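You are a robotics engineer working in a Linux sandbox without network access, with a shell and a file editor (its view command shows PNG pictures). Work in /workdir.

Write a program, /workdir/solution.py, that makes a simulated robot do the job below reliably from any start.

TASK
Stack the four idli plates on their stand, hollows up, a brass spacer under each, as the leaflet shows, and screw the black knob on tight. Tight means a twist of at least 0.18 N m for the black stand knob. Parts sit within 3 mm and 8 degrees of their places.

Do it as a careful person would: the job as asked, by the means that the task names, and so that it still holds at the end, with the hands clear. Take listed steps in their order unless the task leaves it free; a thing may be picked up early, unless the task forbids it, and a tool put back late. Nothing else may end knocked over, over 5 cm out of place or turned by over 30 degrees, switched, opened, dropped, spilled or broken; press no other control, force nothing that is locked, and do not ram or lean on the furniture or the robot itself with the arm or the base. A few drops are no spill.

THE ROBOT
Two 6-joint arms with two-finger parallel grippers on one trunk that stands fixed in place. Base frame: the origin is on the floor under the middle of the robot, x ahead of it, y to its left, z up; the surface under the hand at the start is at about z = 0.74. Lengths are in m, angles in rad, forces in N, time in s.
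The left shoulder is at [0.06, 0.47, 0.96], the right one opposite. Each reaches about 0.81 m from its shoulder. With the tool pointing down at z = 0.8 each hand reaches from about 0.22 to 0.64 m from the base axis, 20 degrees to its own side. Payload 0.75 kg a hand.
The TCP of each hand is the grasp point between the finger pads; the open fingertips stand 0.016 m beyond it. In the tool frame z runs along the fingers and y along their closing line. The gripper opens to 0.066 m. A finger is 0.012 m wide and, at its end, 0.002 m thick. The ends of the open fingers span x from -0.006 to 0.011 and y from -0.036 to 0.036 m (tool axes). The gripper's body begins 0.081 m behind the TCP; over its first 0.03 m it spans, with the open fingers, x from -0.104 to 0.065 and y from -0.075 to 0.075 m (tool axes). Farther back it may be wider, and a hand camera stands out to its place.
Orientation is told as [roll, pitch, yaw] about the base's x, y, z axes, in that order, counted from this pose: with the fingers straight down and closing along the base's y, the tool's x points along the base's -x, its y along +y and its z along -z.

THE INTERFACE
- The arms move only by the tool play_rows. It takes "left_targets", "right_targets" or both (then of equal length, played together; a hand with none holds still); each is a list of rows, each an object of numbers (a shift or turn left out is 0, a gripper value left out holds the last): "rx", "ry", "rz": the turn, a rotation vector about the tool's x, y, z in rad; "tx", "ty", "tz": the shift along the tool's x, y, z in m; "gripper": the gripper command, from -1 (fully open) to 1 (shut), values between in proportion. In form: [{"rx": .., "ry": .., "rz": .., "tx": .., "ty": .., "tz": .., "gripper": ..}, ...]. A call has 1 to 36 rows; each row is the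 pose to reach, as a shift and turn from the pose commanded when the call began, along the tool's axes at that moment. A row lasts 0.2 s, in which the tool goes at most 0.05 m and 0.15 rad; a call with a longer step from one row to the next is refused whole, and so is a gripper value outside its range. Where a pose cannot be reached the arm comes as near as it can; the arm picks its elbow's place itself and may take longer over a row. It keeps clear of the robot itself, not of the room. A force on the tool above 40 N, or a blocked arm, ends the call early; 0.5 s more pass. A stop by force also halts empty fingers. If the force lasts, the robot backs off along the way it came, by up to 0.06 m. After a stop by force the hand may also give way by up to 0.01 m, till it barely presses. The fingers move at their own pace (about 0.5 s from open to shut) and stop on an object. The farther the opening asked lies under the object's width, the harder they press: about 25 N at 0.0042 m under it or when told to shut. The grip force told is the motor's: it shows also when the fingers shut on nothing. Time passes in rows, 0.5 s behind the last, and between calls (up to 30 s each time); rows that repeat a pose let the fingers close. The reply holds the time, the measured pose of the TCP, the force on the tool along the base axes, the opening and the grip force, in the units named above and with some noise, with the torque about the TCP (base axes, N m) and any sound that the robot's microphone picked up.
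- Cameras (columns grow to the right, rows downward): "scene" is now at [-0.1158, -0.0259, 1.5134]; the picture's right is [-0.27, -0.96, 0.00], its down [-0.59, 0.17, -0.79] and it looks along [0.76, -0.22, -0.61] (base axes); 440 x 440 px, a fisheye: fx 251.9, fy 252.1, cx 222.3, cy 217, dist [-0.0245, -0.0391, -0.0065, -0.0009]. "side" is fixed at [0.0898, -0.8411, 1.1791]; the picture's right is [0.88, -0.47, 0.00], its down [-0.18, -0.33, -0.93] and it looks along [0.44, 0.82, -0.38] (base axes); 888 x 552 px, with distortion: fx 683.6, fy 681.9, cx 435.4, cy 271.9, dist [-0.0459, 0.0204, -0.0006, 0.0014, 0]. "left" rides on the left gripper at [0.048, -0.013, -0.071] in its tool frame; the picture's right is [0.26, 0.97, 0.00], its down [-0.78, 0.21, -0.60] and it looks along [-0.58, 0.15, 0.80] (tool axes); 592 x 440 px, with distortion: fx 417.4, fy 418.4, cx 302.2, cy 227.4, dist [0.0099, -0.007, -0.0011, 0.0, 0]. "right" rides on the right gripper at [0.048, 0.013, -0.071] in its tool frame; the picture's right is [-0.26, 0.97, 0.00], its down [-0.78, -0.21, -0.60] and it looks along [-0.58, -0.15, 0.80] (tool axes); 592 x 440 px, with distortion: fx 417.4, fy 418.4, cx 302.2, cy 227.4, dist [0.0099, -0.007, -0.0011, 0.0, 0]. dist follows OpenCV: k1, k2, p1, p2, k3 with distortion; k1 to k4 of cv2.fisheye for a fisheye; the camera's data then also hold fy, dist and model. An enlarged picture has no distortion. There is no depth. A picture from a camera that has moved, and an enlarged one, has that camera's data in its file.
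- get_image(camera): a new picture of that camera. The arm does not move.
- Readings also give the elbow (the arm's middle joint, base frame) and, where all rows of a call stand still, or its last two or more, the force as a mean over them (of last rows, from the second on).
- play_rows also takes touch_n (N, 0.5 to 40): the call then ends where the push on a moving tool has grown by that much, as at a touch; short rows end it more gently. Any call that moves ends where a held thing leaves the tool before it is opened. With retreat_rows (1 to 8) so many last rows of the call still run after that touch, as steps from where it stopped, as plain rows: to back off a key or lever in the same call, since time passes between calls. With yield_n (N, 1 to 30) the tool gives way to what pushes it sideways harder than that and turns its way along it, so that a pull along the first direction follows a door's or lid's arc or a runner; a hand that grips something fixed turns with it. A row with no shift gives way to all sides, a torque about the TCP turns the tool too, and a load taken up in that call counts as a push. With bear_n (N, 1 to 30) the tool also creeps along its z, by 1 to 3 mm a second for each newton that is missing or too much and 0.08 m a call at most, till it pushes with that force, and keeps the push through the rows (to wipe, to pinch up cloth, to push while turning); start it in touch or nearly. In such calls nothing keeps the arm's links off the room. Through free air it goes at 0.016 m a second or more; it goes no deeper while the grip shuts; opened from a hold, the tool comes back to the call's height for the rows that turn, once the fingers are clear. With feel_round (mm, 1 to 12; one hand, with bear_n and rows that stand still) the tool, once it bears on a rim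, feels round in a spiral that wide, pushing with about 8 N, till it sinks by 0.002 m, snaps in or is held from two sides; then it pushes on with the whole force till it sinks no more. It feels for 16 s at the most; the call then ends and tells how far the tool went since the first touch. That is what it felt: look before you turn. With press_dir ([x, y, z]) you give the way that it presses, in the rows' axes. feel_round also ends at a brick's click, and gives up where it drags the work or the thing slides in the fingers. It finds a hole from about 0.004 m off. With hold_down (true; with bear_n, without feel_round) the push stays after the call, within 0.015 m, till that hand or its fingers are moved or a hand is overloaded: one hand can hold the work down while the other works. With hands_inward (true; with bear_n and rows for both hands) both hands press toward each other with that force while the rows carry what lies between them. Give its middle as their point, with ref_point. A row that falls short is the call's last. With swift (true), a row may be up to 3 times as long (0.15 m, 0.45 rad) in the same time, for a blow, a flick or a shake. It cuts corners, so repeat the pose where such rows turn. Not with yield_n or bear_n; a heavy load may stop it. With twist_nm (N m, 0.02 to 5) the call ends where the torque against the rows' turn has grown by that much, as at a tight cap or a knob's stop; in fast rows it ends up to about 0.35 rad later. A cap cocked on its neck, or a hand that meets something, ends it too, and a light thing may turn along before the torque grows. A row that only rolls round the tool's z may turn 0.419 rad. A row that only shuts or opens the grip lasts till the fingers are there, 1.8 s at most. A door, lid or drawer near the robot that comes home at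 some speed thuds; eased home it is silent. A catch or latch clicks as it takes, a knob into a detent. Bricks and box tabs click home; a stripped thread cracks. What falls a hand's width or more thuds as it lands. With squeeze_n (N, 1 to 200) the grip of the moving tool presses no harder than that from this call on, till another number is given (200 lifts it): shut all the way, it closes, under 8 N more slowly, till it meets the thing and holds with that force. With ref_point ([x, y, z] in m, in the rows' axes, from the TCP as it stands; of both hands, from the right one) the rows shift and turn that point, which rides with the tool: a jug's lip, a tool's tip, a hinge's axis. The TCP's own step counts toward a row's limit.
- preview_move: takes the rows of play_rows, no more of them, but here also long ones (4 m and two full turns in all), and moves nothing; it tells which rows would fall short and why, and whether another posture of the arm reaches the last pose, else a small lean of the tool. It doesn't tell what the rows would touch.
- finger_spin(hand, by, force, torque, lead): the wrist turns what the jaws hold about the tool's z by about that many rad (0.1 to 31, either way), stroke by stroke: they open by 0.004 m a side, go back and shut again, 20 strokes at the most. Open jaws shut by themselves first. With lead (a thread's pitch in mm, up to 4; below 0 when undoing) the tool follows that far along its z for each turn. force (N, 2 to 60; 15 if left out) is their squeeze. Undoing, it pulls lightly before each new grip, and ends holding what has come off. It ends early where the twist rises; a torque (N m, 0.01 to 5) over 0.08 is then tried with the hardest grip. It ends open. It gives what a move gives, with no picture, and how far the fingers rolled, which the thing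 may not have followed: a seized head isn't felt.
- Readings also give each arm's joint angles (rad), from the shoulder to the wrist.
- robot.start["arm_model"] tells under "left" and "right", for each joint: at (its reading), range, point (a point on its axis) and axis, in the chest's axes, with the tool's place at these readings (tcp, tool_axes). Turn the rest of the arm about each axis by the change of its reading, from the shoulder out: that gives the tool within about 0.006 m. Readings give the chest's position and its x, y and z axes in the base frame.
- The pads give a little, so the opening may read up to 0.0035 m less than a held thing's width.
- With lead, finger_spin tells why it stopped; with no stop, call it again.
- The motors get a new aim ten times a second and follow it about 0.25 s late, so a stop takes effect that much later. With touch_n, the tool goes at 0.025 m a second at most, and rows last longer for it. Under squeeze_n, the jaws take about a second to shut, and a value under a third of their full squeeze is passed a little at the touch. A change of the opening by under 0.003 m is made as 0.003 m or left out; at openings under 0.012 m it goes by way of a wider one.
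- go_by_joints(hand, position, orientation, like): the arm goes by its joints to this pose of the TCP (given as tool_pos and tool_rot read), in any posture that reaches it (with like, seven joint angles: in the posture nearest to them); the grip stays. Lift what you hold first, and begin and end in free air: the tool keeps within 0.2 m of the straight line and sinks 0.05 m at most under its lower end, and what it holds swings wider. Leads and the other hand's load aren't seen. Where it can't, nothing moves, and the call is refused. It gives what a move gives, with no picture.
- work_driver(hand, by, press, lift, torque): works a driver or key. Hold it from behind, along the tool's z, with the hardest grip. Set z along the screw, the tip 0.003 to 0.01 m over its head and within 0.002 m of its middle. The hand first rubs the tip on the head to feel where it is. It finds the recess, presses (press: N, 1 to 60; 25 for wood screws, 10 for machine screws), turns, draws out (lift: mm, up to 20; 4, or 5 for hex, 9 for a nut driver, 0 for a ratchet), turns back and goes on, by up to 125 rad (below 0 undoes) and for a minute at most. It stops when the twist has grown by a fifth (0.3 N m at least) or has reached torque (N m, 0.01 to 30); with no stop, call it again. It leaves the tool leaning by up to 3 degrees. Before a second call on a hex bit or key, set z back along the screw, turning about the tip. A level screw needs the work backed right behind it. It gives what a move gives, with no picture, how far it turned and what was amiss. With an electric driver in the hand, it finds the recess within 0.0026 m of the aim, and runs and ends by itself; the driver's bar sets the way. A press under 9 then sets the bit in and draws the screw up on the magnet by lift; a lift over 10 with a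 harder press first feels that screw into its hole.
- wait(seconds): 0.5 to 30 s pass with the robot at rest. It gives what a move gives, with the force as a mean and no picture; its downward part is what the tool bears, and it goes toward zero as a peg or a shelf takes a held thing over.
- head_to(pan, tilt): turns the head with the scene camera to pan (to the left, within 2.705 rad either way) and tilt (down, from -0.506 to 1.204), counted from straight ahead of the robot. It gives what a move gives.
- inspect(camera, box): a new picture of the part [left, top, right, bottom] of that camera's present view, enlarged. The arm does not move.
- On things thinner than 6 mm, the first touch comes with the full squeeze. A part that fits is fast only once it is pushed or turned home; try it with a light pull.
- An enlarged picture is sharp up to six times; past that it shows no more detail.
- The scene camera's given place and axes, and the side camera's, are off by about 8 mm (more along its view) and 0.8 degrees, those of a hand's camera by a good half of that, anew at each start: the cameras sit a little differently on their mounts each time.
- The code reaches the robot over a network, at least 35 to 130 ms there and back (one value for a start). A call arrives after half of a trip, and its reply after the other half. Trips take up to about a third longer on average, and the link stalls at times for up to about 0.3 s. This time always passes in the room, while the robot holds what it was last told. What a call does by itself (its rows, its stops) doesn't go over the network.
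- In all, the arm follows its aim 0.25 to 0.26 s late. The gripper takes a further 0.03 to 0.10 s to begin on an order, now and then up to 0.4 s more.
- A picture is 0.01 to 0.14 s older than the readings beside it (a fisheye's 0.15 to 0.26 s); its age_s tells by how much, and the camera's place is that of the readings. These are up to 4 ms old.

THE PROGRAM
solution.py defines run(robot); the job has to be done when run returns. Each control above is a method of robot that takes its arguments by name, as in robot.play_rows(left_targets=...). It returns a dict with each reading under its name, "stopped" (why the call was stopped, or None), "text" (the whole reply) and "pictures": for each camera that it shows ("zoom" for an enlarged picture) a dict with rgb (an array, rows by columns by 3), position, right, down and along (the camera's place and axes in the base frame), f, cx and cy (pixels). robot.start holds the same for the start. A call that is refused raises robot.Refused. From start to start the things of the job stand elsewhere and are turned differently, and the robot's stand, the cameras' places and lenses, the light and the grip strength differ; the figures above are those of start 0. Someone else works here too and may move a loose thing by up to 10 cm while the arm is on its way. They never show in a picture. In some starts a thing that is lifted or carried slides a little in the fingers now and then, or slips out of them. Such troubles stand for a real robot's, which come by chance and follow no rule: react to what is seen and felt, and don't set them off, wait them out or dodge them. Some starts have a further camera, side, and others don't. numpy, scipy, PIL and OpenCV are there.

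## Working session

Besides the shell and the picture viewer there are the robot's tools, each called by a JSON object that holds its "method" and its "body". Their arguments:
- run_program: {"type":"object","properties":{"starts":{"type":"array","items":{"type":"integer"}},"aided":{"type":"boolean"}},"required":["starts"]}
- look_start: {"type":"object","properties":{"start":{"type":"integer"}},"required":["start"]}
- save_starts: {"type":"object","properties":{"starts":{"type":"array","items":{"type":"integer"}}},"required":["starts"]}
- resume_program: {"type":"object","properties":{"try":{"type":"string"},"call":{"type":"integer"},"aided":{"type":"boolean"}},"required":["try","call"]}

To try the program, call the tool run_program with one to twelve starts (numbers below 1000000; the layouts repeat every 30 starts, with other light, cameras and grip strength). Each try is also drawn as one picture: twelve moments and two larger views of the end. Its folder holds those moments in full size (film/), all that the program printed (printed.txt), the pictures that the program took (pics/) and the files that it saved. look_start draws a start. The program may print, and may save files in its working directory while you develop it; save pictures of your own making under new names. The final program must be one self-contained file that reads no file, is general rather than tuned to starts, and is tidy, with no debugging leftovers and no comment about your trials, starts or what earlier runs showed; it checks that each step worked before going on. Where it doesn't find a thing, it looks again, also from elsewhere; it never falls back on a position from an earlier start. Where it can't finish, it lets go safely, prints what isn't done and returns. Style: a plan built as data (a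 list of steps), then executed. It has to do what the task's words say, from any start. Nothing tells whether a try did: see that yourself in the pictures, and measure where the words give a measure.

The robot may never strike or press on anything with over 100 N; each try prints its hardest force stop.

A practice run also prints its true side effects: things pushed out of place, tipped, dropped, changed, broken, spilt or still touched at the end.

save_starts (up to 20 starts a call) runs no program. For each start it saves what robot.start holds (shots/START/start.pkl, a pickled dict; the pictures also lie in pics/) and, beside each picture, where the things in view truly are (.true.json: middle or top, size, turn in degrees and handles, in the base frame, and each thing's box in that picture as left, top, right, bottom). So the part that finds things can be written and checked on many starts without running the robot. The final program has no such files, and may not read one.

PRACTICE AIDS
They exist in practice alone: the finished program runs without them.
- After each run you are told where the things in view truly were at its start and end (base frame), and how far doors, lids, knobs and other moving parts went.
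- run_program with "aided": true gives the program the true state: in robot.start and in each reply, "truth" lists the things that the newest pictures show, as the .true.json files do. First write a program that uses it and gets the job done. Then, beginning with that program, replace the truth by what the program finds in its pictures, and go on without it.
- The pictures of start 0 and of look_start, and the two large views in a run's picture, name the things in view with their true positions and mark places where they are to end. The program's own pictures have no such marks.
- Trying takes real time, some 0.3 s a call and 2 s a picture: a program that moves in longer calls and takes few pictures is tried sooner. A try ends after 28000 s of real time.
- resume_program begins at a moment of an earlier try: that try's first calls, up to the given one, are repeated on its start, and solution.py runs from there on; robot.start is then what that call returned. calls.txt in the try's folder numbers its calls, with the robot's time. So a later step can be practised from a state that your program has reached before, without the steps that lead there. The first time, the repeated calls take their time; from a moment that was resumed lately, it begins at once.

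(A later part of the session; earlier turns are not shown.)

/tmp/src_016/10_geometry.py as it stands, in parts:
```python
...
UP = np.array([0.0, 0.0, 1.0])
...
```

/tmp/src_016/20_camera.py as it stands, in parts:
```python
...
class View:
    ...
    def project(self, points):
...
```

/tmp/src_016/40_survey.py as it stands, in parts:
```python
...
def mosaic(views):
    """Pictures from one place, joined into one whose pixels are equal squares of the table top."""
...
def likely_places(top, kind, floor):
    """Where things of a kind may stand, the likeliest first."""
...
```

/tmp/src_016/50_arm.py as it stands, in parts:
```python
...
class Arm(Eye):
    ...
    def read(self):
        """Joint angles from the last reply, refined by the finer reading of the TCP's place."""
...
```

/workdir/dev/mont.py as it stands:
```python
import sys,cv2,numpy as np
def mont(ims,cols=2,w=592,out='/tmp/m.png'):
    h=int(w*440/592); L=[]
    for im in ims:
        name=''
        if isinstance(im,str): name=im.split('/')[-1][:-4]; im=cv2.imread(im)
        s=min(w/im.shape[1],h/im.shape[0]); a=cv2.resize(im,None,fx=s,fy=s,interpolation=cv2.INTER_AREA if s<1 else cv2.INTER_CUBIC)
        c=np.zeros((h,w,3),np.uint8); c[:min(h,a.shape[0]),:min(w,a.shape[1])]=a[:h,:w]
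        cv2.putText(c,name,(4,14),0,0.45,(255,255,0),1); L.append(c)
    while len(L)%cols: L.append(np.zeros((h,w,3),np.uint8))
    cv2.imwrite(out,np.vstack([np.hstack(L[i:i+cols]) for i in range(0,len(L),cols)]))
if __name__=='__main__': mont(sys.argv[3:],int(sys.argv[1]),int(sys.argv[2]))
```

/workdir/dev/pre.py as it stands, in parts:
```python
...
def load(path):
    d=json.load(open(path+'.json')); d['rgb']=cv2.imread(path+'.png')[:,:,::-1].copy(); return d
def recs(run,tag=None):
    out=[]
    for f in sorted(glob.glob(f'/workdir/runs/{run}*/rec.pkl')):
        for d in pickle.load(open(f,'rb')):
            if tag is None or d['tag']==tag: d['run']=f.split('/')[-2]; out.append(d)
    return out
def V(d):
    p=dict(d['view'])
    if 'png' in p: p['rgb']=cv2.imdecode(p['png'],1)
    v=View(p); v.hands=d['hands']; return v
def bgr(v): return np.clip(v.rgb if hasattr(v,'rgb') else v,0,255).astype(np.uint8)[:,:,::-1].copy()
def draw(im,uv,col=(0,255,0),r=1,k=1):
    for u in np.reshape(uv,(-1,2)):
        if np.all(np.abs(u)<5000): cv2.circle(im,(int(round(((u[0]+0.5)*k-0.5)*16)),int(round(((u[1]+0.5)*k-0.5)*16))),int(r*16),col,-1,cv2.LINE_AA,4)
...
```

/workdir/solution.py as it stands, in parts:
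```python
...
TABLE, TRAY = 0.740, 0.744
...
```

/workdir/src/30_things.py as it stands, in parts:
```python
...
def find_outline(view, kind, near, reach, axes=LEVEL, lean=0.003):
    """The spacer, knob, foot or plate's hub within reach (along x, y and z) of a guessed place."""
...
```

```bash
cd /workdir && cat > /tmp/a.py <<'E'
exec(open('/workdir/dev/pre.py').read())
R={d['call']:d for d in recs('017_start3')}
ims=[bgr(V(R[c])) for c in (553,750,754,755,756,795,802,803,809)]
top=mosaic([V(R[c]) for c in (749,750,751,752)]); im=bgr(top)
for p in likely_places(top,'knob',TRAY): draw(im,top.project(p+0.02*UP),r=3); print(p)
ims.append(im[:,600:])
for c in range(754,760):
    t=find_outline(V(R[c]),'knob',R[c]['loc']['near'],[0.012,0.012,0],lean=0.01); print(c,R[c]['loc']['near'],t.base,t.quality)
mont(ims,4,400)
E
python3 /tmp/a.py
```

```text
[ 0.4617 -0.369   0.744 ]
[0.6879 0.1354 0.744 ]
[0.5718 0.6858 0.744 ]
[0.6891 0.7354 0.744 ]
[0.7435 0.1003 0.744 ]
[ 0.6516 -0.7343  0.744 ]
754 [ 0.4617 -0.369   0.744 ] [ 0.4642 -0.3709  0.744 ] 0.53125
755 [0.6879 0.1354 0.744 ] [0.6791 0.1383 0.744 ] 0.234375
756 [0.5718 0.6858 0.744 ] [0.5892 0.6994 0.744 ] 0.453125
757 [0.6891 0.7354 0.744 ] [0.7026 0.7453 0.744 ] 0.203125
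758 [0.7435 0.1003 0.744 ] [0.7339 0.1045 0.744 ] 0.28125
759 [ 0.6516 -0.7343  0.744 ] [ 0.6631 -0.745   0.744 ] 0.390625
```

View /tmp/m.png

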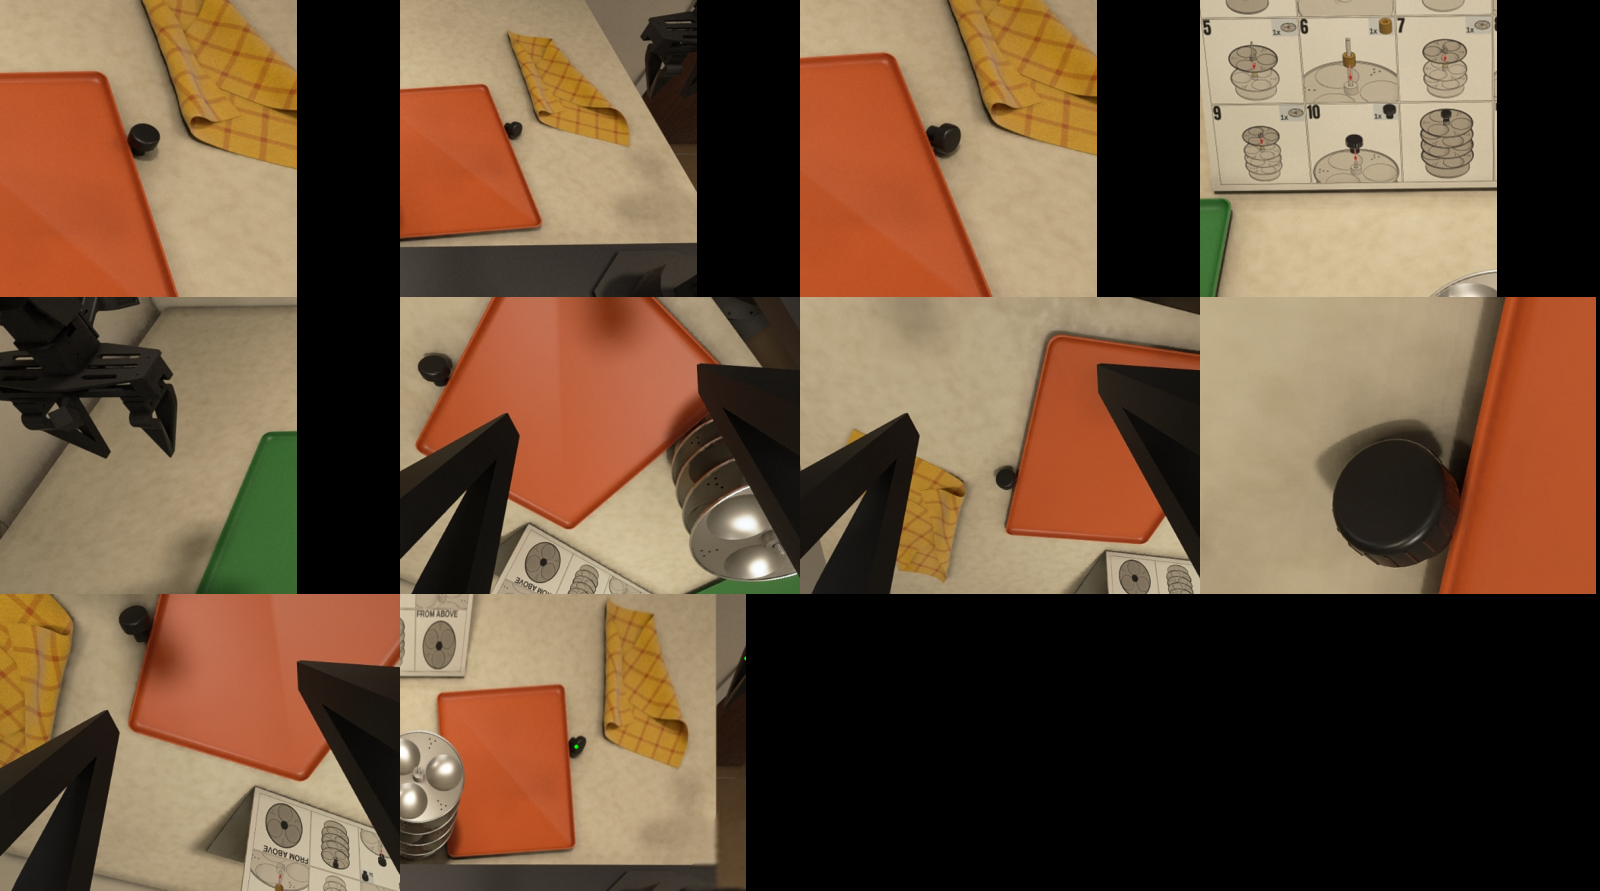

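```bash
cd /workdir && for r in 016_start1 017_start5 017_start7; do echo == $r; grep -B5 -A8 "left the tool" runs/$r/log.txt | grep -v TROUBLE | cut -c1-210 | grep -v "^[0-9]*   rod"; done; grep -h "^[0-9]* held" runs/017_start*/log.txt runs/016_start*/log.txt | python3 -c "
import sys,re
for l in sys.stdin:
    v=[float(x) for x in re.findall(r'-?\d+\.?\d*',l)]
    if max(map(abs,v[1:4]))>1.3 or max(map(abs,v[4:7]))>2.5: print(l.strip())
"
```

```text
== 016_start1
198 grip 3.436 25 -50 [ 0.82  0.43  2.2  -0.97  0.46  1.93] [ 1.03  0.32  1.55 -0.02  0.83  0.  ]
200 close [ 0.4 -0.7  0.8] 0.9891
207 settle [0.1 0.3 0.4]
208 width 0.0161
210 held [-0.1  0.1 -0.1] [ 0.   -0.04 -0.  ] 0.9851 0.0161
211 STOPPED stopped in row 1 (right hand): the held thing left the tool; the commanded pose is now the measured one
232 survey [334.9 -27.1 740. ] [('spacer', array([300.3, 218.9]), 0.97), ('spacer', array([359.9, 225. ]), 0.96), ('spacer', array([ 317.7, -254.8]), 0.9), ('plate', array([ 505.5, -290.4]), 12), ('plate', arra
232 place [334.9 -27.1 740. ] [334.9 -27.1 740. ] 0 0 0.5683 0.5212
234 top plate [0.5 1.3 0.3] [0.03 0.01] -0.07 11
239 rim [ 2.9 -0.2 -0. ] 0.55
239 rod [334.9 -25.8] [-0.5 -0.   0. ]
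241 look spacer [ 0.5  1.3 -0. ] [-0.04 -0.05] 0.7826
--
374 close [-1.   0.9 -0.6] 0.9583
377 settle [ 0.2 -0.6  0.5]
378 width 0.0181
380 held [0.  0.4 0.1] [ 0.19  0.22 -0.  ] 1 0.0181
381   vents [0.1 0.3 0.1] [-0.11  0.09 -3.36] 4
382 STOPPED stopped in row 6 (left hand): the held thing left the tool; the commanded pose is now the measured one
396 survey [334.8 -27.1 740. ] [('spacer', array([359.8, 225.1]), 0.95), ('plate', array([505.2, 305.1]), 12), ('plate', array([311.7, 364.9]), 12), ('knob', array([ 482.7, -475.1]), 0.89)]
396 place [334.8 -27.1 740. ] [334.8 -27.1 740. ] 0 0 0.5683 0.5211
398 top plate [-1.9  1.2  3.6] [0.05 0.42] 0.02 12
399 top spacer [ 0.5 -0.3  2.8] 0.8043
404 rim [ 4.1 -2.1 -0. ] 0.5125
404 rod [332.9 -25. ] [0.1 1.  0. ]
== 017_start5
286 look plate [0.4 0.3 0.3] [ 0.07 -0.14] 9
286 grip 3.888 25 100 [ 0.79  0.41  2.17 -0.58  0.83  2.48] [ 1.02  0.62  1.    0.01  1.08 -0.05]
288 close [-0.  -0.2 -0.5] 0.9583
291 settle [-0.1 -0.5 -0.7]
292 width 0.0182
293 STOPPED stopped in row 4 (left hand): the held thing left the tool; the commanded pose is now the measured one
308 survey [381.4 -45.4 740. ] [('spacer', array([355.8, 181.5]), 0.93), ('plate', array([577. , 312.1]), 12), ('plate', array([327.3, 316.5]), 12), ('knob', array([ 467.3, -422.3]), 0.98)]
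308 place [381.4 -45.4 740. ] [376.3 -51.2 740. ] 0.07478 0.002324 0.6097 0.5248
310 top plate [ 0.3 -1.3 -1.2] [-0.08 -0.14] 0.21 12
311 top spacer [-0.2 -1.6 -0.5] 0.7826
315 rod [380.6 -47.6] [-1.  -0.8 -1.8] 0.2
317 look plate [ 0.2  0.1 -0. ] [ 0.04 -0.15] 9
== 017_start7
161 look spacer [ 0.7  0.2 -0.1] [-0.01  0.05] 1
161 grip 3.349 25 -40 [ 0.72  0.45  2.16 -1.01  0.4   1.69] [ 0.93  0.35  1.51 -0.05  0.86 -0.03]
163 close [-0.4  0.9 -0.3] 0.9891
166 settle [-0.7 -0.3 -0.1]
167 width 0.016
168 STOPPED stopped in row 4 (right hand): the held thing left the tool; the commanded pose is now the measured one
189 survey [382.  -48.7 740. ] [('spacer', array([322.1, 153.8]), 0.91), ('spacer', array([381.8, 153.8]), 0.92), ('spacer', array([ 403.4, -261.6]), 0.97), ('plate', array([360.4, 289.6]), 12), ('plate', array
189 place [382.  -48.7 740. ] [376.3 -51.2 740. ] 0.05679 0.001894 0.6099 0.5248
191 top plate [ 1.9  0.4 -1.4] [0.09 0.25] -0.02 12
195 rod [383.2 -46.4] [-0.7  1.8 -2.8] 0
197 look spacer [ 0.7  0.3 -0.4] [-0.    0.06] 0.9891
197 grip 3.349 25 -40 [ 0.72  0.46  2.15 -1.    0.41  1.68] [ 0.93  0.35  1.51 -0.05  0.86 -0.03]
617 held [ 0.9 -0.2  0.2] [-3.92  1.76 -0.  ] 0.8387 0.0302
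629 held [ 1.1 -0.2  0.1] [-4.44  1.71 -0.  ] 0.7031 0.0303
692 held [ 1.   0.1 -0.2] [-3.54  2.19 -0.  ] 0.8125 0.0303
165 held [ 0.5 -0.   1.4] [-0.01  0.31 -0.  ] 0.9859 0.0167
168 held [-1.6 -0.1  0. ] [ 0.51 -0.26  0.  ] 0.9853 0.0166
128 held [3.3 0.  4.9] [-0.94  0.66 -0.  ] 0.873 0.0182
265 held [1.9 0.1 2.7] [-0.34  0.39  0.  ] 0.8871 0.0182
436 held [2.1 0.1 4.5] [0.21 0.04 0.  ] 0.8966 0.0182
```

```bash
cd /workdir && sed -n '726,748p' runs/017_start3/calls.txt | cut -c1-200; sed -n '537,548p' runs/017_start3/calls.txt | cut -c1-200; python3 - <<'E'
import pickle
s=pickle.load(open('shots/3/start.pkl','rb')); print(s['arm_model']['right']['range'])
import json,glob
t=json.load(open(glob.glob('shots/3/pics/*scene.true.json')[0])); t=t if isinstance(t,list) else t.get('things',t)
for x in t:
    if 'tray' in x['name']: print(x)
E
```

```text
726 745.8 s play_rows
727 747.0 s play_rows
728 752.9 s play_rows
729 754.2 s play_rows
730 755.1 s play_rows
731 756.0 s play_rows
732 756.8 s play_rows
733 757.6 s play_rows
734 758.5 s play_rows
735 759.3 s play_rows
736 760.1 s play_rows
737 760.9 s play_rows
738 761.8 s play_rows
739 762.6 s play_rows
740 763.4 s play_rows
741 764.4 s play_rows
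742 765.8 s play_rows
743 767.0 s play_rows
744 768.5 s play_rows
745 771.3 s play_rows
746 772.1 s play_rows
747 773.3 s head_to
748 773.4 s get_image
537 573.2 s play_rows
538 579.0 s play_rows
539 580.3 s play_rows
540 581.1 s play_rows
541 582.5 s play_rows
542 583.9 s play_rows
543 585.3 s play_rows
544 588.2 s play_rows
545 589.1 s play_rows
546 590.2 s head_to
547 590.3 s get_image
548 590.5 s get_image
[[-3.05433, 3.05433], [-1.81514, 1.22173], [0.0, 0.0], [0.03491, 3.10669], [-3.05433, 3.05433], [-1.8326, 2.19911], [-3.05433, 3.05433]]
{'name': 'green drying tray', 'centre': [0.433, 0.402, 0.746], 'size': [0.28, 0.36, 0.013], 'yaw': -89.0, 'tilt': 0, 'foot_top_z': [0.74, 0.753], 'box': [135, 228, 237, 312]}
{'name': 'orange drying tray', 'centre': [0.42, -0.22, 0.746], 'size': [0.28, 0.36, 0.013], 'yaw': -90.0, 'tilt': 0, 'foot_top_z': [0.74, 0.753], 'box': [296, 260, 391, 374]}
```

```bash
cd /workdir; ls; wc -l src/*.py dev/*.py; cat dev/build.sh; cat src/60_job.py
```

```text
dev
pics
runs
shots
solution.py
src
start0
    82 src/10_geometry.py
   213 src/20_camera.py
   231 src/30_things.py
   109 src/40_survey.py
   312 src/50_arm.py
    51 src/55_head.py
   604 src/60_job.py
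    41 dev/base.py
    38 dev/cam.py
    62 dev/dbg.py
    19 dev/e1.py
    28 dev/e2.py
    32 dev/e3.py
    42 dev/e4.py
    57 dev/e5.py
     5 dev/e6.py
    32 dev/e7.py
    41 dev/e8.py
    28 dev/e9.py
     6 dev/full.py
    48 dev/kin.py
    12 dev/mont.py
    32 dev/pre.py
    88 dev/vis1.py
    65 dev/vis2.py
  2278 total
#!/bin/bash
cd /workdir; cat src/*.py dev/dbg.py "$@" > solution.py; python3 -c "import ast;ast.parse(open('solution.py').read())"
# ---------------------------------------------------------------- the job

ORDER = ['spacer', 'plate'] * 4 + ['knob']                   # what goes on the rod, from below
HEIGHT = {'spacer': SPACER_HEIGHT, 'plate': HUB_HEIGHT, 'knob': KNOB_HEIGHT}
WIDTH = {'spacer': 2 * SPACER_RADIUS, 'plate': 2 * HUB_RADIUS, 'knob': 2 * KNOB_RADIUS}
SEATS = TABLE + BOSS_TOP + np.cumsum([0] + [HEIGHT[kind] for kind in ORDER])
TIP = TABLE + ROD_TOP
CRUISE = TIP + 0.07                      # the TCP's height for passing over the rod
GRIP_HEIGHT = {'spacer': 0.0095, 'plate': HUB_HEIGHT - 0.0013, 'knob': 0.0225}
GRIP_POINT = {'spacer': np.array([0.0033, 0, 0.011]), 'plate': np.array([0.0033, 0, 0.011]),
              'knob': np.array([0.0005, 0, 0.009])}
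SCREW_POINT = np.array([0.0, 0.0, 0.003])
ROD_POINT = np.array([0.003, 0, 0.008])
ROD_ROOM = 0.118                         # how much rod may stand above the grip of a tilted hand
HAND = np.array([[x, y, z] for y in (-0.075, 0, 0.075) for x, z in ((-0.035, -0.081), (0.035, -0.081))]
                + [[-0.104, y, -0.096] for y in (-0.021, 0.021)] + [[0.07, y, -0.07] for y in (-0.03, 0.03)])
FEEL = [np.zeros(3)] * 2 + [0.0011 * toward(k * THIRD) for k in (0, 1, 2, 0.5, 1.5, 2.5)]
AIM_TWIST, ENOUGH_TWIST = 0.42, 0.28     # as read, with the wrist's own friction; the task asks for 0.18 N m


def need(condition, complaint):
    if not condition:
        raise Trouble(complaint)


class Job:
    def __init__(self, robot):
        self.body = Body(robot)
        self.arms = list(self.body.arms.values())
        self.head = Head(self.body)
        self.calibrated = False
        self.count = 0                   # how many things are on the rod
        self.unsure = False              # whether one more may have got on
        self.loose = []                  # the things still to be put on, as last seen
        self.stand = None                # the middle of the foot's underside
        self.viewer = None               # the arm whose view of the stand holds at present
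        self.rise = 0.0                  # how much higher than it is that arm sees the rod's tip
        self.yaw = self.due_yaw = 0.0    # how the top plate is turned, and how it should be
        self.table_view = self.foot = None

    # Getting about

    def park(self, *arms):
        self.body.play({arm: arm.track(arm.over(arm.chain.shoulder + [0.26, 0, 0.07], hand_frame(0, 0), CRUISE))
                        for arm in arms or self.arms})

    def travel(self, arm, p, R, **options):
        """Moves an arm to a pose, over the rod if it passes near, with the other arm out of the way."""
        for other in self.arms:
            if other is not arm and abs(other.pose()[0][1] - other.chain.shoulder[1]) > 0.05:
                self.park(other)
        here = arm.pose()[0]
        line = here + np.linspace(0, 1, 10)[:, None] * (p - here)
        near_rod = self.stand is None or np.linalg.norm((line - self.stand)[:, :2], axis=1).min() < 0.2
        arm.go(*arm.over(p, R, CRUISE if near_rod else TRAY + 0.09), **options)

    def viewpoint(self, arm, target, aside, elevation, distance):
        """A pose to look at a target from, flatter than asked where the reach needs it."""
        for flatter in np.arange(0, 35, 4) * DEG:
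            p, R = arm.viewpoint(target, arm.bearing(target) + aside, elevation - flatter, distance)
            q = arm.joints_for(p, R)
            if q is not None and q[2] > 0.6:
                return p, R
        raise Trouble(f'the {arm.side} arm cannot get a view of {np.round(target, 2)}')

    def least_tilt(self, arm, target, aside, point, tilts=range(30, 71, 5), bend=0.6):
        """Tool axes, tilted as little as the reach allows, with which a point of the tool gets to target."""
        for tilt in tilts:
            R = hand_frame(arm.bearing(target) + aside, tilt * DEG)
            q = arm.joints_for(target - R @ point, R)
            if q is not None and q[2] > bend:
                return R
        raise Trouble(f'the {arm.side} arm cannot reach the stand')

    def nearest_arm(self, place):
        return min(self.arms, key=lambda arm: np.linalg.norm(arm.chain.shoulder - place))

    @property
    def tip(self):
        return np.r_[self.stand[:2], TIP + self.rise]

    # Finding things

    def find_stand(self, eye, top):
        """The stand in a view of the table, by its foot or its top plate. Returns whether it was found."""
        if self.count < 2:
            found = next(eye.gather(top, 'foot', TABLE), None)
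        else:
            level = SEATS[2 * (self.count // 2) - 1]
            found = next((plate for plate in eye.gather(top, 'plate', level) if plate.seen_height > level - 0.012), None)
        if found is not None:
            self.foot, self.stand = found, np.r_[found.base[:2], TABLE]
        return found is not None

    def find_loose(self, eye, top, kind):
        """The things of a kind in a view of the table that are not on the rod."""
        things = []
        for thing in eye.gather(top, kind, TRAY) if kind in ORDER[self.count:] else ():
            sight = unit(thing.at(MIDDLE[kind]) - thing.eye)
            rod = np.array([np.r_[self.stand[:2], z + MIDDLE[kind]] for z in SEATS[:self.count + 1]])
            if np.linalg.norm(np.cross(rod - thing.eye, sight), axis=1).min() > 0.012:
                things.append(thing)
            if len(things) == ORDER[self.count:].count(kind):
                break
        return things

    def other_views(self):
        """Views of the table from the hands, for what the head does not see."""
        for arm in self.arms:
            for x, y in ((0.42, 0.3), (0.42, 0.85), (0.6, 0.5)):
                target = np.array([x, y * arm.chain.shoulder[1], TABLE])
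                self.travel(arm, *self.viewpoint(arm, target, 0, 55 * DEG, 0.42), opening=OPEN)
                yield arm, arm.table()

    def survey(self):
        self.viewer = None
        self.park()
        self.head.aim(0.0, 0.9)
        self.table_view = self.head.table()
        if not self.find_stand(self.head, self.table_view):
            need(any(self.find_stand(*view) for view in self.other_views()), 'the stand is nowhere to be seen')
            self.foot = None
            self.park()
        self.loose = [thing for kind in HEIGHT for thing in self.find_loose(self.head, self.table_view, kind)]
        log('survey', mm(self.stand), [(t.kind, mm(t.base[:2]), round(t.quality, 2)) for t in self.loose])

    def choose(self, kind):
        """The next loose thing of a kind: the right side first, and the nearer one first."""
        things = [thing for thing in self.loose if thing.kind == kind]
        if not things:
            things = next(filter(None, (self.find_loose(*view, kind) for view in self.other_views())), [])
            self.loose += things
        need(things, f'no loose {kind} is to be seen')
        return min(things, key=lambda thing: (thing.base[1] > 0, thing.base[0]))

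    def calibrate(self):
        """Each arm looks at two plates from several sides, and so learns how far its readings are off."""
        plates = [thing for thing in self.loose if thing.kind == 'plate']
        need(len(plates) == 4, 'not all plates are to be seen')
        plates = {arm: sorted(plates, key=lambda t: np.linalg.norm(t.base - arm.chain.shoulder)) for arm in self.arms}
        mounts = {arm: [] for arm in self.arms}
        for arm in self.arms:
            arm.sightings = []
        for k, aside, elevation, distance in ((0, 0, 56, 0.26), (0, 0.7, 48, 0.22), (0, -0.7, 48, 0.22),
                                              (1, 0, 32, 0.24), (1, 0, 55, 0.22)):
            self.body.play({arm: arm.track([self.viewpoint(arm, plates[arm][k].at(PLATE_FACE), aside * arm.chain.sign,
                                                           elevation * DEG, distance)]) for arm in self.arms}, OPEN)
            for arm in self.arms:
                view = arm.look()
                mount, plate = arm.note_fingers(view), find_plate(view, plates[arm][k].base, 0.06)
                if mount is not None:
                    mounts[arm].append(mount)
                if plate is not None:
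                    arm.note_plate(view, plate, k, TRAY)
        pairs = []
        for arm in self.arms:
            need(mounts[arm] and len(arm.sightings) >= 4, f'the {arm.side} camera did not make out its fingers or the plates')
            arm.finger_mount = np.median(mounts[arm], 0)
            arm.mount = arm.finger_mount.copy()
            misfit = arm.learn()
            log('learn', arm.side, misfit, dg(arm.offsets), len(mounts[arm]), len(arm.sightings))
            need(misfit < 20, f'the views of the {arm.side} camera do not agree')
            for q, base, _, k, _ in arm.sightings:
                eye, R = arm.camera(*arm.pose(q))
                pairs.append((arm, Thing('plate', eye + R @ base), plates[arm][k]))
        if self.foot is not None:
            self.body.play({arm: arm.track(arm.over(*self.viewpoint(arm, self.stand + 0.08 * UP, 0, 35 * DEG, 0.33), 0.9))
                            for arm in self.arms})
            feet = [(arm, find_outline(arm.look(), 'foot', self.stand, [0.06, 0.06, 0]), self.foot) for arm in self.arms]
            pairs += [pair for pair in feet if pair[1].quality > 0.5]
            log('feet', [pair[1].quality for pair in feet])
        misfit = self.head.agree(pairs)
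        log('agree', misfit, mm(self.head.mount[:3]), dg(self.head.mount[3:]), [dg(a.offsets[0]) for a in self.arms])
        need(misfit < 15, 'the head and the hands do not see things in the same places')
        self.calibrated = True

    # The stand

    def see_stack(self, arm, count, turned=False):
        """Looks whether the stand carries so many things, each in its seat. Returns the top one as seen,
        or None. With turned, the top plate is new or has just been turned on the rod."""
        low = SEATS[2 * (count // 2) - 1] if count >= 2 else TABLE
        for aside in (0, 0.5, -0.5):
            base = np.r_[self.stand[:2], low]
            self.travel(arm, *self.viewpoint(arm, np.r_[base[:2], (low + TIP) / 2], aside, 40 * DEG, 0.22 + 0.55 * (TIP - low)),
                        opening=OPEN)
            if count < 2:
                top = seen = find_outline(arm.look(ball(base, 0.09)), 'foot', base, [0.025, 0.025, 0])
                log('foot', mm(seen.base - base), seen.quality)
                if seen.quality < 0.5:
                    continue
            else:
                top = seen = find_plate(arm.look(ball(base, 0.1)), base, 0.03)
                if seen is not None: log('top plate', mm(seen.base - base), dg(seen.axis[:2]), dg(wrap(seen.yaw - self.due_yaw, THIRD)), seen.quality)
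                if seen is None or abs(seen.base[2] - low) > 0.007 or seen.axis[2] < math.cos(4 * DEG):
                    continue
            if count % 2:
                kind, base = ORDER[count - 1], seen.base + (SEATS[count - 1] - low) * UP
                play = 0.004 * (kind == 'knob')
                reach = [0.002, 0.002, 0.004 + play] if count > 1 else [0.007, 0.007, 0.004]
                top = find_outline(arm.look(ball(base + MIDDLE[kind] * UP, 0.03)), kind, base + play * UP, reach)
                top.gap = top.base[2] - base[2]
                log('top', kind, mm(top.base - base), top.quality)
                if top.quality < 0.45 or abs(top.gap - play) > 0.005 + play:
                    continue
            if count >= 2:
                self.due_yaw += 0 if turned else wrap(seen.yaw - self.yaw, THIRD)
                self.yaw = seen.yaw
            self.stand, self.viewer = np.r_[seen.base[:2], TABLE], arm
            return top
        return None

    def find_tip(self, arm):
        """Takes the bearing of the rod's tip from two sides."""
        need(self.viewer is arm or self.see_stack(arm, self.count), 'the stand is not as it was')
        guess, views = np.r_[self.stand[:2], TIP], []
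        for aside in (-0.55, 0.55):
            R = self.least_tilt(arm, guess + 0.02 * UP, aside, [-0.012, 0, 0.05])
            arm.go(*arm.over(guess - R @ [-0.012, 0, 0.05], R, TIP + 0.03))
            views.append(arm.look(ball(guess - 0.008 * UP, 0.024)))
        rod = find_rod(views, guess, min(0.025, TIP - SEATS[self.count] - 0.004), [0.011, 0.011, 0.008])
        log('rod', mm(rod.base[:2]), mm(rod.base - guess), rod.quality)
        need(rod.quality > 0.55, "the rod's tip is not where it should be")
        self.stand, self.rise = np.r_[rod.base[:2], TABLE], rod.base[2] - TIP

    def stand_is_still_there(self):
        """Whether the head sees the rims of the foot and the plates about as well here as anywhere near."""
        view = self.head.look(ball(self.stand + 0.03 * UP, 0.16))
        rims = [(FOOT_RADIUS, FOOT_RIM)] + [(PLATE_RADIUS, z - TABLE + PLATE_FACE) for z in SEATS[1:self.count:2]]
        edges = np.vstack([near_edges(view, self.stand, LEVEL, r, z, 30) for r, z in rims])
        shifts = grid([0.11, 0.11, 0], 0.002)
        scores = shift_scores(view, view.tones, edges, shifts, 0.0014 * view.pixels_per_metre(self.stand), 0.12)
        here = scores[np.linalg.norm(shifts, axis=1) < 0.009].max()
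        log('still', here, scores.max(), mm(shifts[scores.argmax()][:2]))
        return here > 0.8 * scores.max()

    def better_place(self):
        """A free place for the stand that both arms reach well, or None if it is well enough where it is."""
        room = free_room(self.table_view, self.stand, SEATS[self.count] - TABLE)
        spots = np.vstack([self.stand, self.table_view.points[room > FOOT_RADIUS + 0.008]])
        room = np.r_[0.1, room[room > FOOT_RADIUS + 0.008]]
        left, right = (np.linalg.norm((spots - arm.chain.shoulder)[:, :2], axis=1) for arm in self.arms)
        cost = (10 * np.maximum(right - 0.525, 0) + 5 * np.maximum(left - 0.61, 0)
                + 0.3 * np.linalg.norm(spots - self.stand, axis=1) + 3 * np.maximum(0.1 - room, 0))
        log('place', mm(self.stand), mm(spots[cost.argmin()]), cost[0], cost.min(), left[cost.argmin()], right[cost.argmin()])
        return spots[cost.argmin()] if cost[0] > cost.min() + 0.15 else None

    def bring_stand(self):
        """Lifts the stand a little by its rod and sets it down where both arms reach over it."""
< truncated lines 286-332 >
...xis).T @ hand_frame(0, 0)
        swing = arm.bearing(self.tip) - heading_of(R)
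        if held.kind == 'plate' and self.count > 1:
            swing += wrap(self.due_yaw + THIRD / 2 - azimuth_of((R @ held.axes)[:, 0]) - swing, THIRD)
        return turn(UP * swing) @ R

    def choose_grip(self, arm, thing):
        """The tool's axes for taking a thing such that it can be put on the rod as well."""
        point, options = GRIP_POINT[thing.kind], []
        for tilt in (0, 12, 25, 41) if thing.kind == 'knob' else (25, 33, 41, 50):
            for aside in np.arange(-150, 151, 10) * DEG:
                R = frame_of(thing.axis) @ hand_frame(arm.bearing(thing.base) + aside, tilt * DEG)
                p = thing.at(GRIP_HEIGHT[thing.kind]) - R @ point
                held = Thing(thing.kind, R.T @ (thing.base - p), R.T @ thing.axes)
                S = self.placing_axes(arm, held)
                joints = [arm.joints_for(*pose) for pose in ((p, R), (p + 0.04 * UP, R), (self.tip + 0.02 * UP - S @ held.base, S))]
                if any(q is None or q[2] < 0.35 for q in joints):
                    continue
                options.append((0.12 * tilt + 0.5 * abs(aside) + 2 * wrap(heading_of(S) - arm.bearing(self.tip)) ** 2
                                + sum(15 * max(0.4 - q[4], 0) + 3 * max(0.9 - q[2], 0) for q in joints)
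                                + 400 * max(0.012 - self.clearance(thing, p, R), 0), R, tilt, aside, joints))
        need(options, f'the {thing.kind} is out of reach')
        best = min(options, key=lambda option: option[0])
        log('grip', best[0], best[2], dg(best[3]), best[4][0].round(2), best[4][2].round(2))
        return best[1]

    def look_at(self, arm, thing):
        """A loose thing as the hand's camera sees it from a little way off."""
        for aside in (0, 0.6):
            self.travel(arm, *self.viewpoint(arm, thing.at(MIDDLE[thing.kind]), aside, 50 * DEG, 0.22), opening=OPEN)
            if thing.kind == 'plate':
                seen = find_plate(arm.look(), thing.base, 0.03)
            else:
                seen = find_outline(arm.look(ball(thing.base, 0.04)), thing.kind, thing.base, [0.012, 0.012, 0.005])
            if seen is not None: log('look', thing.kind, mm(seen.base - thing.base), dg(seen.axis[:2]), seen.quality)
            if seen is not None and seen.quality > 0.6:
                return seen
        raise Trouble(f'the {thing.kind} is not where it was')

    def look_closely(self, arm, thing):
        """A thing just ahead of the fingers, or between them."""
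        view = arm.look(ball(thing.at(GRIP_HEIGHT[thing.kind]), 0.025))
        seen = find_outline(view, thing.kind, thing.base, [0.005, 0.005, 0.002], thing.axes)
        log('close', mm(seen.base - thing.base), seen.quality)
        need(seen.quality > 0.45, f'the {thing.kind} is not before the fingers')
        return seen

    def shut_on(self, arm, thing):
        arm.stay(3, 0)
        log('width', arm.opening)
        need(-0.005 < arm.opening - WIDTH[thing.kind] < 0.002, f'the fingers did not close on the {thing.kind}')

    def grasp(self, arm, thing, R, height):
        """Comes down on a thing from a height and grips it. Returns the thing as last seen."""
        point = GRIP_POINT[thing.kind]
        arm.go(*arm.over(thing.at(GRIP_HEIGHT[thing.kind] + 0.03) - R @ point, R, height), opening=WIDTH[thing.kind] + 0.014)
        thing = self.look_closely(arm, thing)
        grip = thing.at(GRIP_HEIGHT[thing.kind])
        arm.go((grip + 0.012 * UP - R @ point, R), step=0.01)
        arm.settle(point, grip + 0.012 * UP, R, 0.002, 0.004)
        arm.go((grip - R @ point, R), step=0.004)
        miss = arm.settle(point, grip, R, 0.0009, 0.0009)
        log('settle', mm(miss))
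        need(np.linalg.norm(miss) < 0.003, f'the fingers do not get to the {thing.kind}')
        self.shut_on(arm, thing)
        return thing

    def pick(self, arm, thing):
        seen = self.look_at(arm, thing)
        seen = self.grasp(arm, seen, self.choose_grip(arm, seen), TRAY + 0.07)
        p, R = arm.pose()
        arm.held, arm.origin = Thing(seen.kind, R.T @ (seen.base - p) * [1, 0, 1], R.T @ seen.axes), seen
        self.loose.remove(thing)
        arm.go((p + 0.04 * UP, R), step=0.012)
        self.see_held(arm)

    def see_held(self, arm):
        """Looks how the held thing sits in the fingers now."""
        kind, (p, R) = arm.held.kind, arm.pose()
        base, axes = p + R @ arm.held.base, R @ arm.held.axes
        view = arm.look(ball(base + GRIP_HEIGHT[kind] * axes[:, 2], 0.025))
        seen = find_outline(view, kind, base, [0.005] * 3, axes, 0.03 if kind == 'knob' else 0.1)
        log('held', mm(R.T @ (seen.base - base)), dg(turn_of(seen.axes @ axes.T)), seen.quality, arm.opening)
        need(seen.quality > 0.5, f'the {kind} has slid in the fingers')
        if kind == 'plate':
            seen = find_held_plate(arm.look(), seen) or seen
            log('  vents', mm(R.T @ (seen.base - base)), dg(turn_of(seen.axes @ axes.T)), seen.quality)
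        arm.held = Thing(kind, R.T @ (seen.base - p), R.T @ seen.axes)

    def put_back(self, arm):
        """Sets the held thing down where it came from."""
        R = arm.origin.axes @ arm.held.axes.T
        p = arm.origin.base - R @ arm.held.base
        self.travel(arm, p + 0.03 * UP, R, step=0.025)
        arm.go((p + 0.01 * UP, R), step=0.008)
        arm.settle(arm.held.base, arm.origin.at(0.006), R, 0.002, 0.002)
        arm.go((p, R), step=0.003, hold=1)

    def let_go(self, arm, height):
        """Opens the fingers and takes them straight up to a height."""
        arm.stay(2, min(arm.opening + 0.016, OPEN))
        arm.held = None
        p, R = arm.pose()
        if p[2] < height:
            arm.go((arm.within_reach(p + 0.03 * UP, R), R), (arm.within_reach(np.r_[p[:2], max(height, p[2] + 0.03)], R), R), step=0.02)

    # Putting a thing on the rod

    def find_bore(self, arm, aim, R):
        """Brings the held thing's bore down over the rod's tip. Returns whether it went on."""
        mouth = arm.held.base
        arm.go((aim + 0.006 * UP - R @ mouth, R), step=0.005)
        log('hover', mm(arm.settle(mouth, aim + 0.004 * UP, R, 0.0005, 0.0015)))
        depths = []
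        while len(depths) < 6 or depths[-1] > depths[-5] + 0.001:
            miss = aim - arm.point(mouth)
            log('  press', mm(miss), self.body.now[arm.side + '_force'])
            if miss[2] > 0.0045:
                return True
            depths.append(miss[2])
            arm.nudge(mouth, np.r_[0.8 * miss[:2], -0.002], R)
        return False

    def lower(self, arm, height, R):
        """Slides the held thing down the rod until its underside is at a height."""
        mouth = arm.held.base
        start = arm.point(mouth)[2]
        for z in np.linspace(start, height, 2 + int((start - height) / 0.03))[1:]:
            arm.go((np.r_[self.stand[:2], z] - R @ mouth, R), step=0.008)
            log('  lower', mm(np.r_[self.stand[:2], z] - arm.point(mouth)), self.body.now[arm.side + '_force'])

    def put_on(self, arm):
        kind, R = arm.held.kind, self.placing_axes(arm, arm.held)
        self.travel(arm, self.tip + 0.02 * UP - R @ arm.held.base, R, step=0.025)
        self.viewer, self.unsure = None, True
        for offset in FEEL:
            need(self.stand_is_still_there(), 'the stand has been moved')
            self.see_held(arm)
            R = self.placing_axes(arm, arm.held)
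            if self.find_bore(arm, self.tip + offset, R):
                break
            arm.go((self.tip + 0.025 * UP - R @ arm.held.base, R), step=0.008)
        else:
            raise Trouble(f'the {kind} does not go on the rod')
        if kind == 'knob':
            arm.stay(4, **arm.pressing(4))
            log('knob depth', mm(self.tip - arm.point(arm.held.base)))
            need(arm.point(arm.held.base)[2] > self.tip[2] - 0.013, 'the knob has gone past the rod')
            arm.held = None
            arm.swing(self.tip, -math.pi, **arm.pressing(6))
            arm.stay(4, **arm.pressing(1))
        else:
            self.lower(arm, self.tip[2] - HEIGHT[kind] - 0.013, R)
            rod = find_rod([arm.look(ball(self.tip - 0.01 * UP, 0.02))], self.tip, 0.009, [0.002] * 3)
            log('through', rod.quality)
            need(rod.quality > 0.77, f'the rod does not come through the {kind}')
            self.lower(arm, self.rise + max(SEATS[self.count] - 0.001, TIP - ROD_ROOM - GRIP_HEIGHT[kind]), R)
        self.let_go(arm, TIP + 0.04)

    def note_stacked(self, arm):
        """Looks whether the next thing sits on the rod, and counts it if so."""
        new_plate = ORDER[self.count] == 'plate'
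        if not self.see_stack(arm, self.count + 1, new_plate):
            return False
        if new_plate:
            self.due_yaw = self.due_yaw + THIRD / 2 if self.count > 1 else self.yaw
        self.count, self.unsure = self.count + 1, False
        return True

    def stack(self, kind):
        """Puts the next thing on the rod."""
        if self.unsure and self.note_stacked(self.nearest_arm(self.stand)):
            return
        self.unsure = False
        thing = self.choose(kind)
        arm = self.nearest_arm(thing.base)
        self.find_tip(arm)
        self.pick(arm, thing)
        self.put_on(arm)
        need(self.note_stacked(arm), f'the {kind} is not in its seat')

    def stagger(self):
        """Turns the top plate on the rod, if need be, so that its hollows lie between those below."""
        for _ in range(3):
            error = wrap(self.yaw - self.due_yaw, THIRD)
            log('stagger', dg(error))
            if abs(error) < 3 * DEG:
                return
            arm = self.nearest_arm(self.stand)
            plate = self.see_stack(arm, self.count)
            need(plate, 'the stand is not as it was')
            plate.axes = turn(UP * plate.yaw)
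            R = self.least_tilt(arm, self.tip + 0.02 * UP, error / 2, GRIP_POINT['plate'], (25, 33, 41))
            plate = self.grasp(arm, plate, R, TIP + 0.04)
            arm.swing(plate.base, -error)
            self.let_go(arm, TIP + 0.04)
            need(self.see_stack(arm, self.count, True), 'the plate is not in its seat')
        need(abs(wrap(self.yaw - self.due_yaw, THIRD)) < 5 * DEG, 'the plate is not turned as the leaflet shows')

    # The knob

    def press_home(self, arm, knob):
        """Turns the knob on in small steps, pressing the stand onto the table so that it does not turn along.
        Returns the twist that was reached."""
        arm.stay(6, **arm.pressing(12))
        twists = [0.0]
        for _ in range(20):
            arm.swing(knob.base, -0.08, **arm.pressing(12))
            twists.append(arm.twist())
            if np.mean(twists[-2:]) > AIM_TWIST:
                break
        arm.stay(5, **arm.pressing(1))
        log('twists', np.round(twists, 2))
        return np.median(twists[-3:])

    def tighten(self):
        """Runs the knob down stroke by stroke, and then turns it tight."""
        if self.count < len(ORDER):
            self.stack('knob')
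        arm = self.nearest_arm(self.stand)
        knob = self.see_stack(arm, self.count)
        if knob is None:
            self.count, self.unsure = self.count - 1, True
            raise Trouble('the knob is not on the rod')
        grip = knob.at(GRIP_HEIGHT['knob'])
        R = self.least_tilt(arm, grip + 0.01 * UP, 0, SCREW_POINT, (0, 15, 25, 35), 0.3)
        tilt = math.acos(-R[2, 2])
        self.travel(arm, arm.within_reach(grip + 0.03 * UP - R @ SCREW_POINT, R), R, opening=WIDTH['knob'] + 0.016)
        knob = self.look_closely(arm, knob)
        arm.go((knob.at(GRIP_HEIGHT['knob']) - R @ SCREW_POINT, R), step=0.008)
        seated, turned = False, 0.0
        while turned < 70:
            arm.swing(knob.base, 2 * math.pi)
            knob = self.look_closely(arm, Thing('knob', knob.base))
            miss = arm.settle(SCREW_POINT, knob.at(GRIP_HEIGHT['knob']), hand_frame(heading_of(arm.pose()[1]), tilt), 0.0007, 0.002, 6)
            log('stroke', turned, mm(knob.base - self.tip), mm(miss))
            self.shut_on(arm, knob)
            if seated:
                twist = self.press_home(arm, knob)
                seated, turned = twist > 0.15, turned + 5
            else:
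                angle, stopped = arm.swing(arm.point(SCREW_POINT), -2 * math.pi, twist_nm=0.12)
                twist, turned = 0.0, turned + max(-angle, 1.0)
                seated = stopped is not None or turned > 45
            arm.stay(2, WIDTH['knob'] + 0.016)
            if twist > ENOUGH_TWIST:
                break
        self.let_go(arm, TIP + 0.06)
        need(twist > ENOUGH_TWIST, 'the knob does not get tight')
        knob = self.see_stack(arm, self.count)
        need(knob and knob.gap < 0.0038, 'the knob is not down on the top plate')
        print(f'The knob is tight: the wrist read {twist:.2f} N m.')

    # After trouble

    def withdraw(self):
        """Sets down what the hands hold, and takes them away."""
        for arm in self.arms:
            if arm.held is not None and arm.opening > WIDTH[arm.held.kind] - 0.006:
                self.put_back(arm)
            if arm.opening < OPEN - 0.005:
                self.let_go(arm, TRAY + 0.09)
            arm.held = None
        self.park()

    def recover(self):
        self.withdraw()
        self.survey()
        if self.calibrated:
            self.bring_stand()


PLAN = ([('find the parts', Job.survey),
         ('calibrate the arms and cameras', Job.calibrate),
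         ('find the parts exactly', Job.survey),
         ('bring the stand within reach', Job.bring_stand)]
        + [step for n in (1, 2, 3, 4) for step in ((f'put spacer {n} on the rod', Job.stack, 'spacer'),
                                                   (f'put plate {n} on the rod', Job.stack, 'plate'),
                                                   (f'stagger plate {n}', Job.stagger))]
        + [('set the knob on the rod', Job.stack, 'knob'),
           ('screw the knob tight', Job.tighten),
           ('take the hands clear', Job.park)])
ATTEMPTS = 5


def carry_out(job, text, action, *arguments):
    """Does one step of the plan, starting it afresh after trouble. Returns whether it worked."""
    for attempt in range(ATTEMPTS):
        try:
            if attempt:
                job.recover()
            action(job, *arguments)
            return True
        except (Trouble, np.linalg.LinAlgError) as trouble:
            print(f'Trouble in the step "{text}": {trouble}')
            log('TROUBLE', text, trouble, traceback.format_exc().count('\n'))
    return False


def run(robot):
    job = Job(robot)
    for number, step in enumerate(PLAN):
        if not carry_out(job, *step):
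            carry_out(job, 'let go', Job.withdraw)
            print('Not done: ' + '; '.join(text for text, *_ in PLAN[number:]))
            return
    print('Done.')
```

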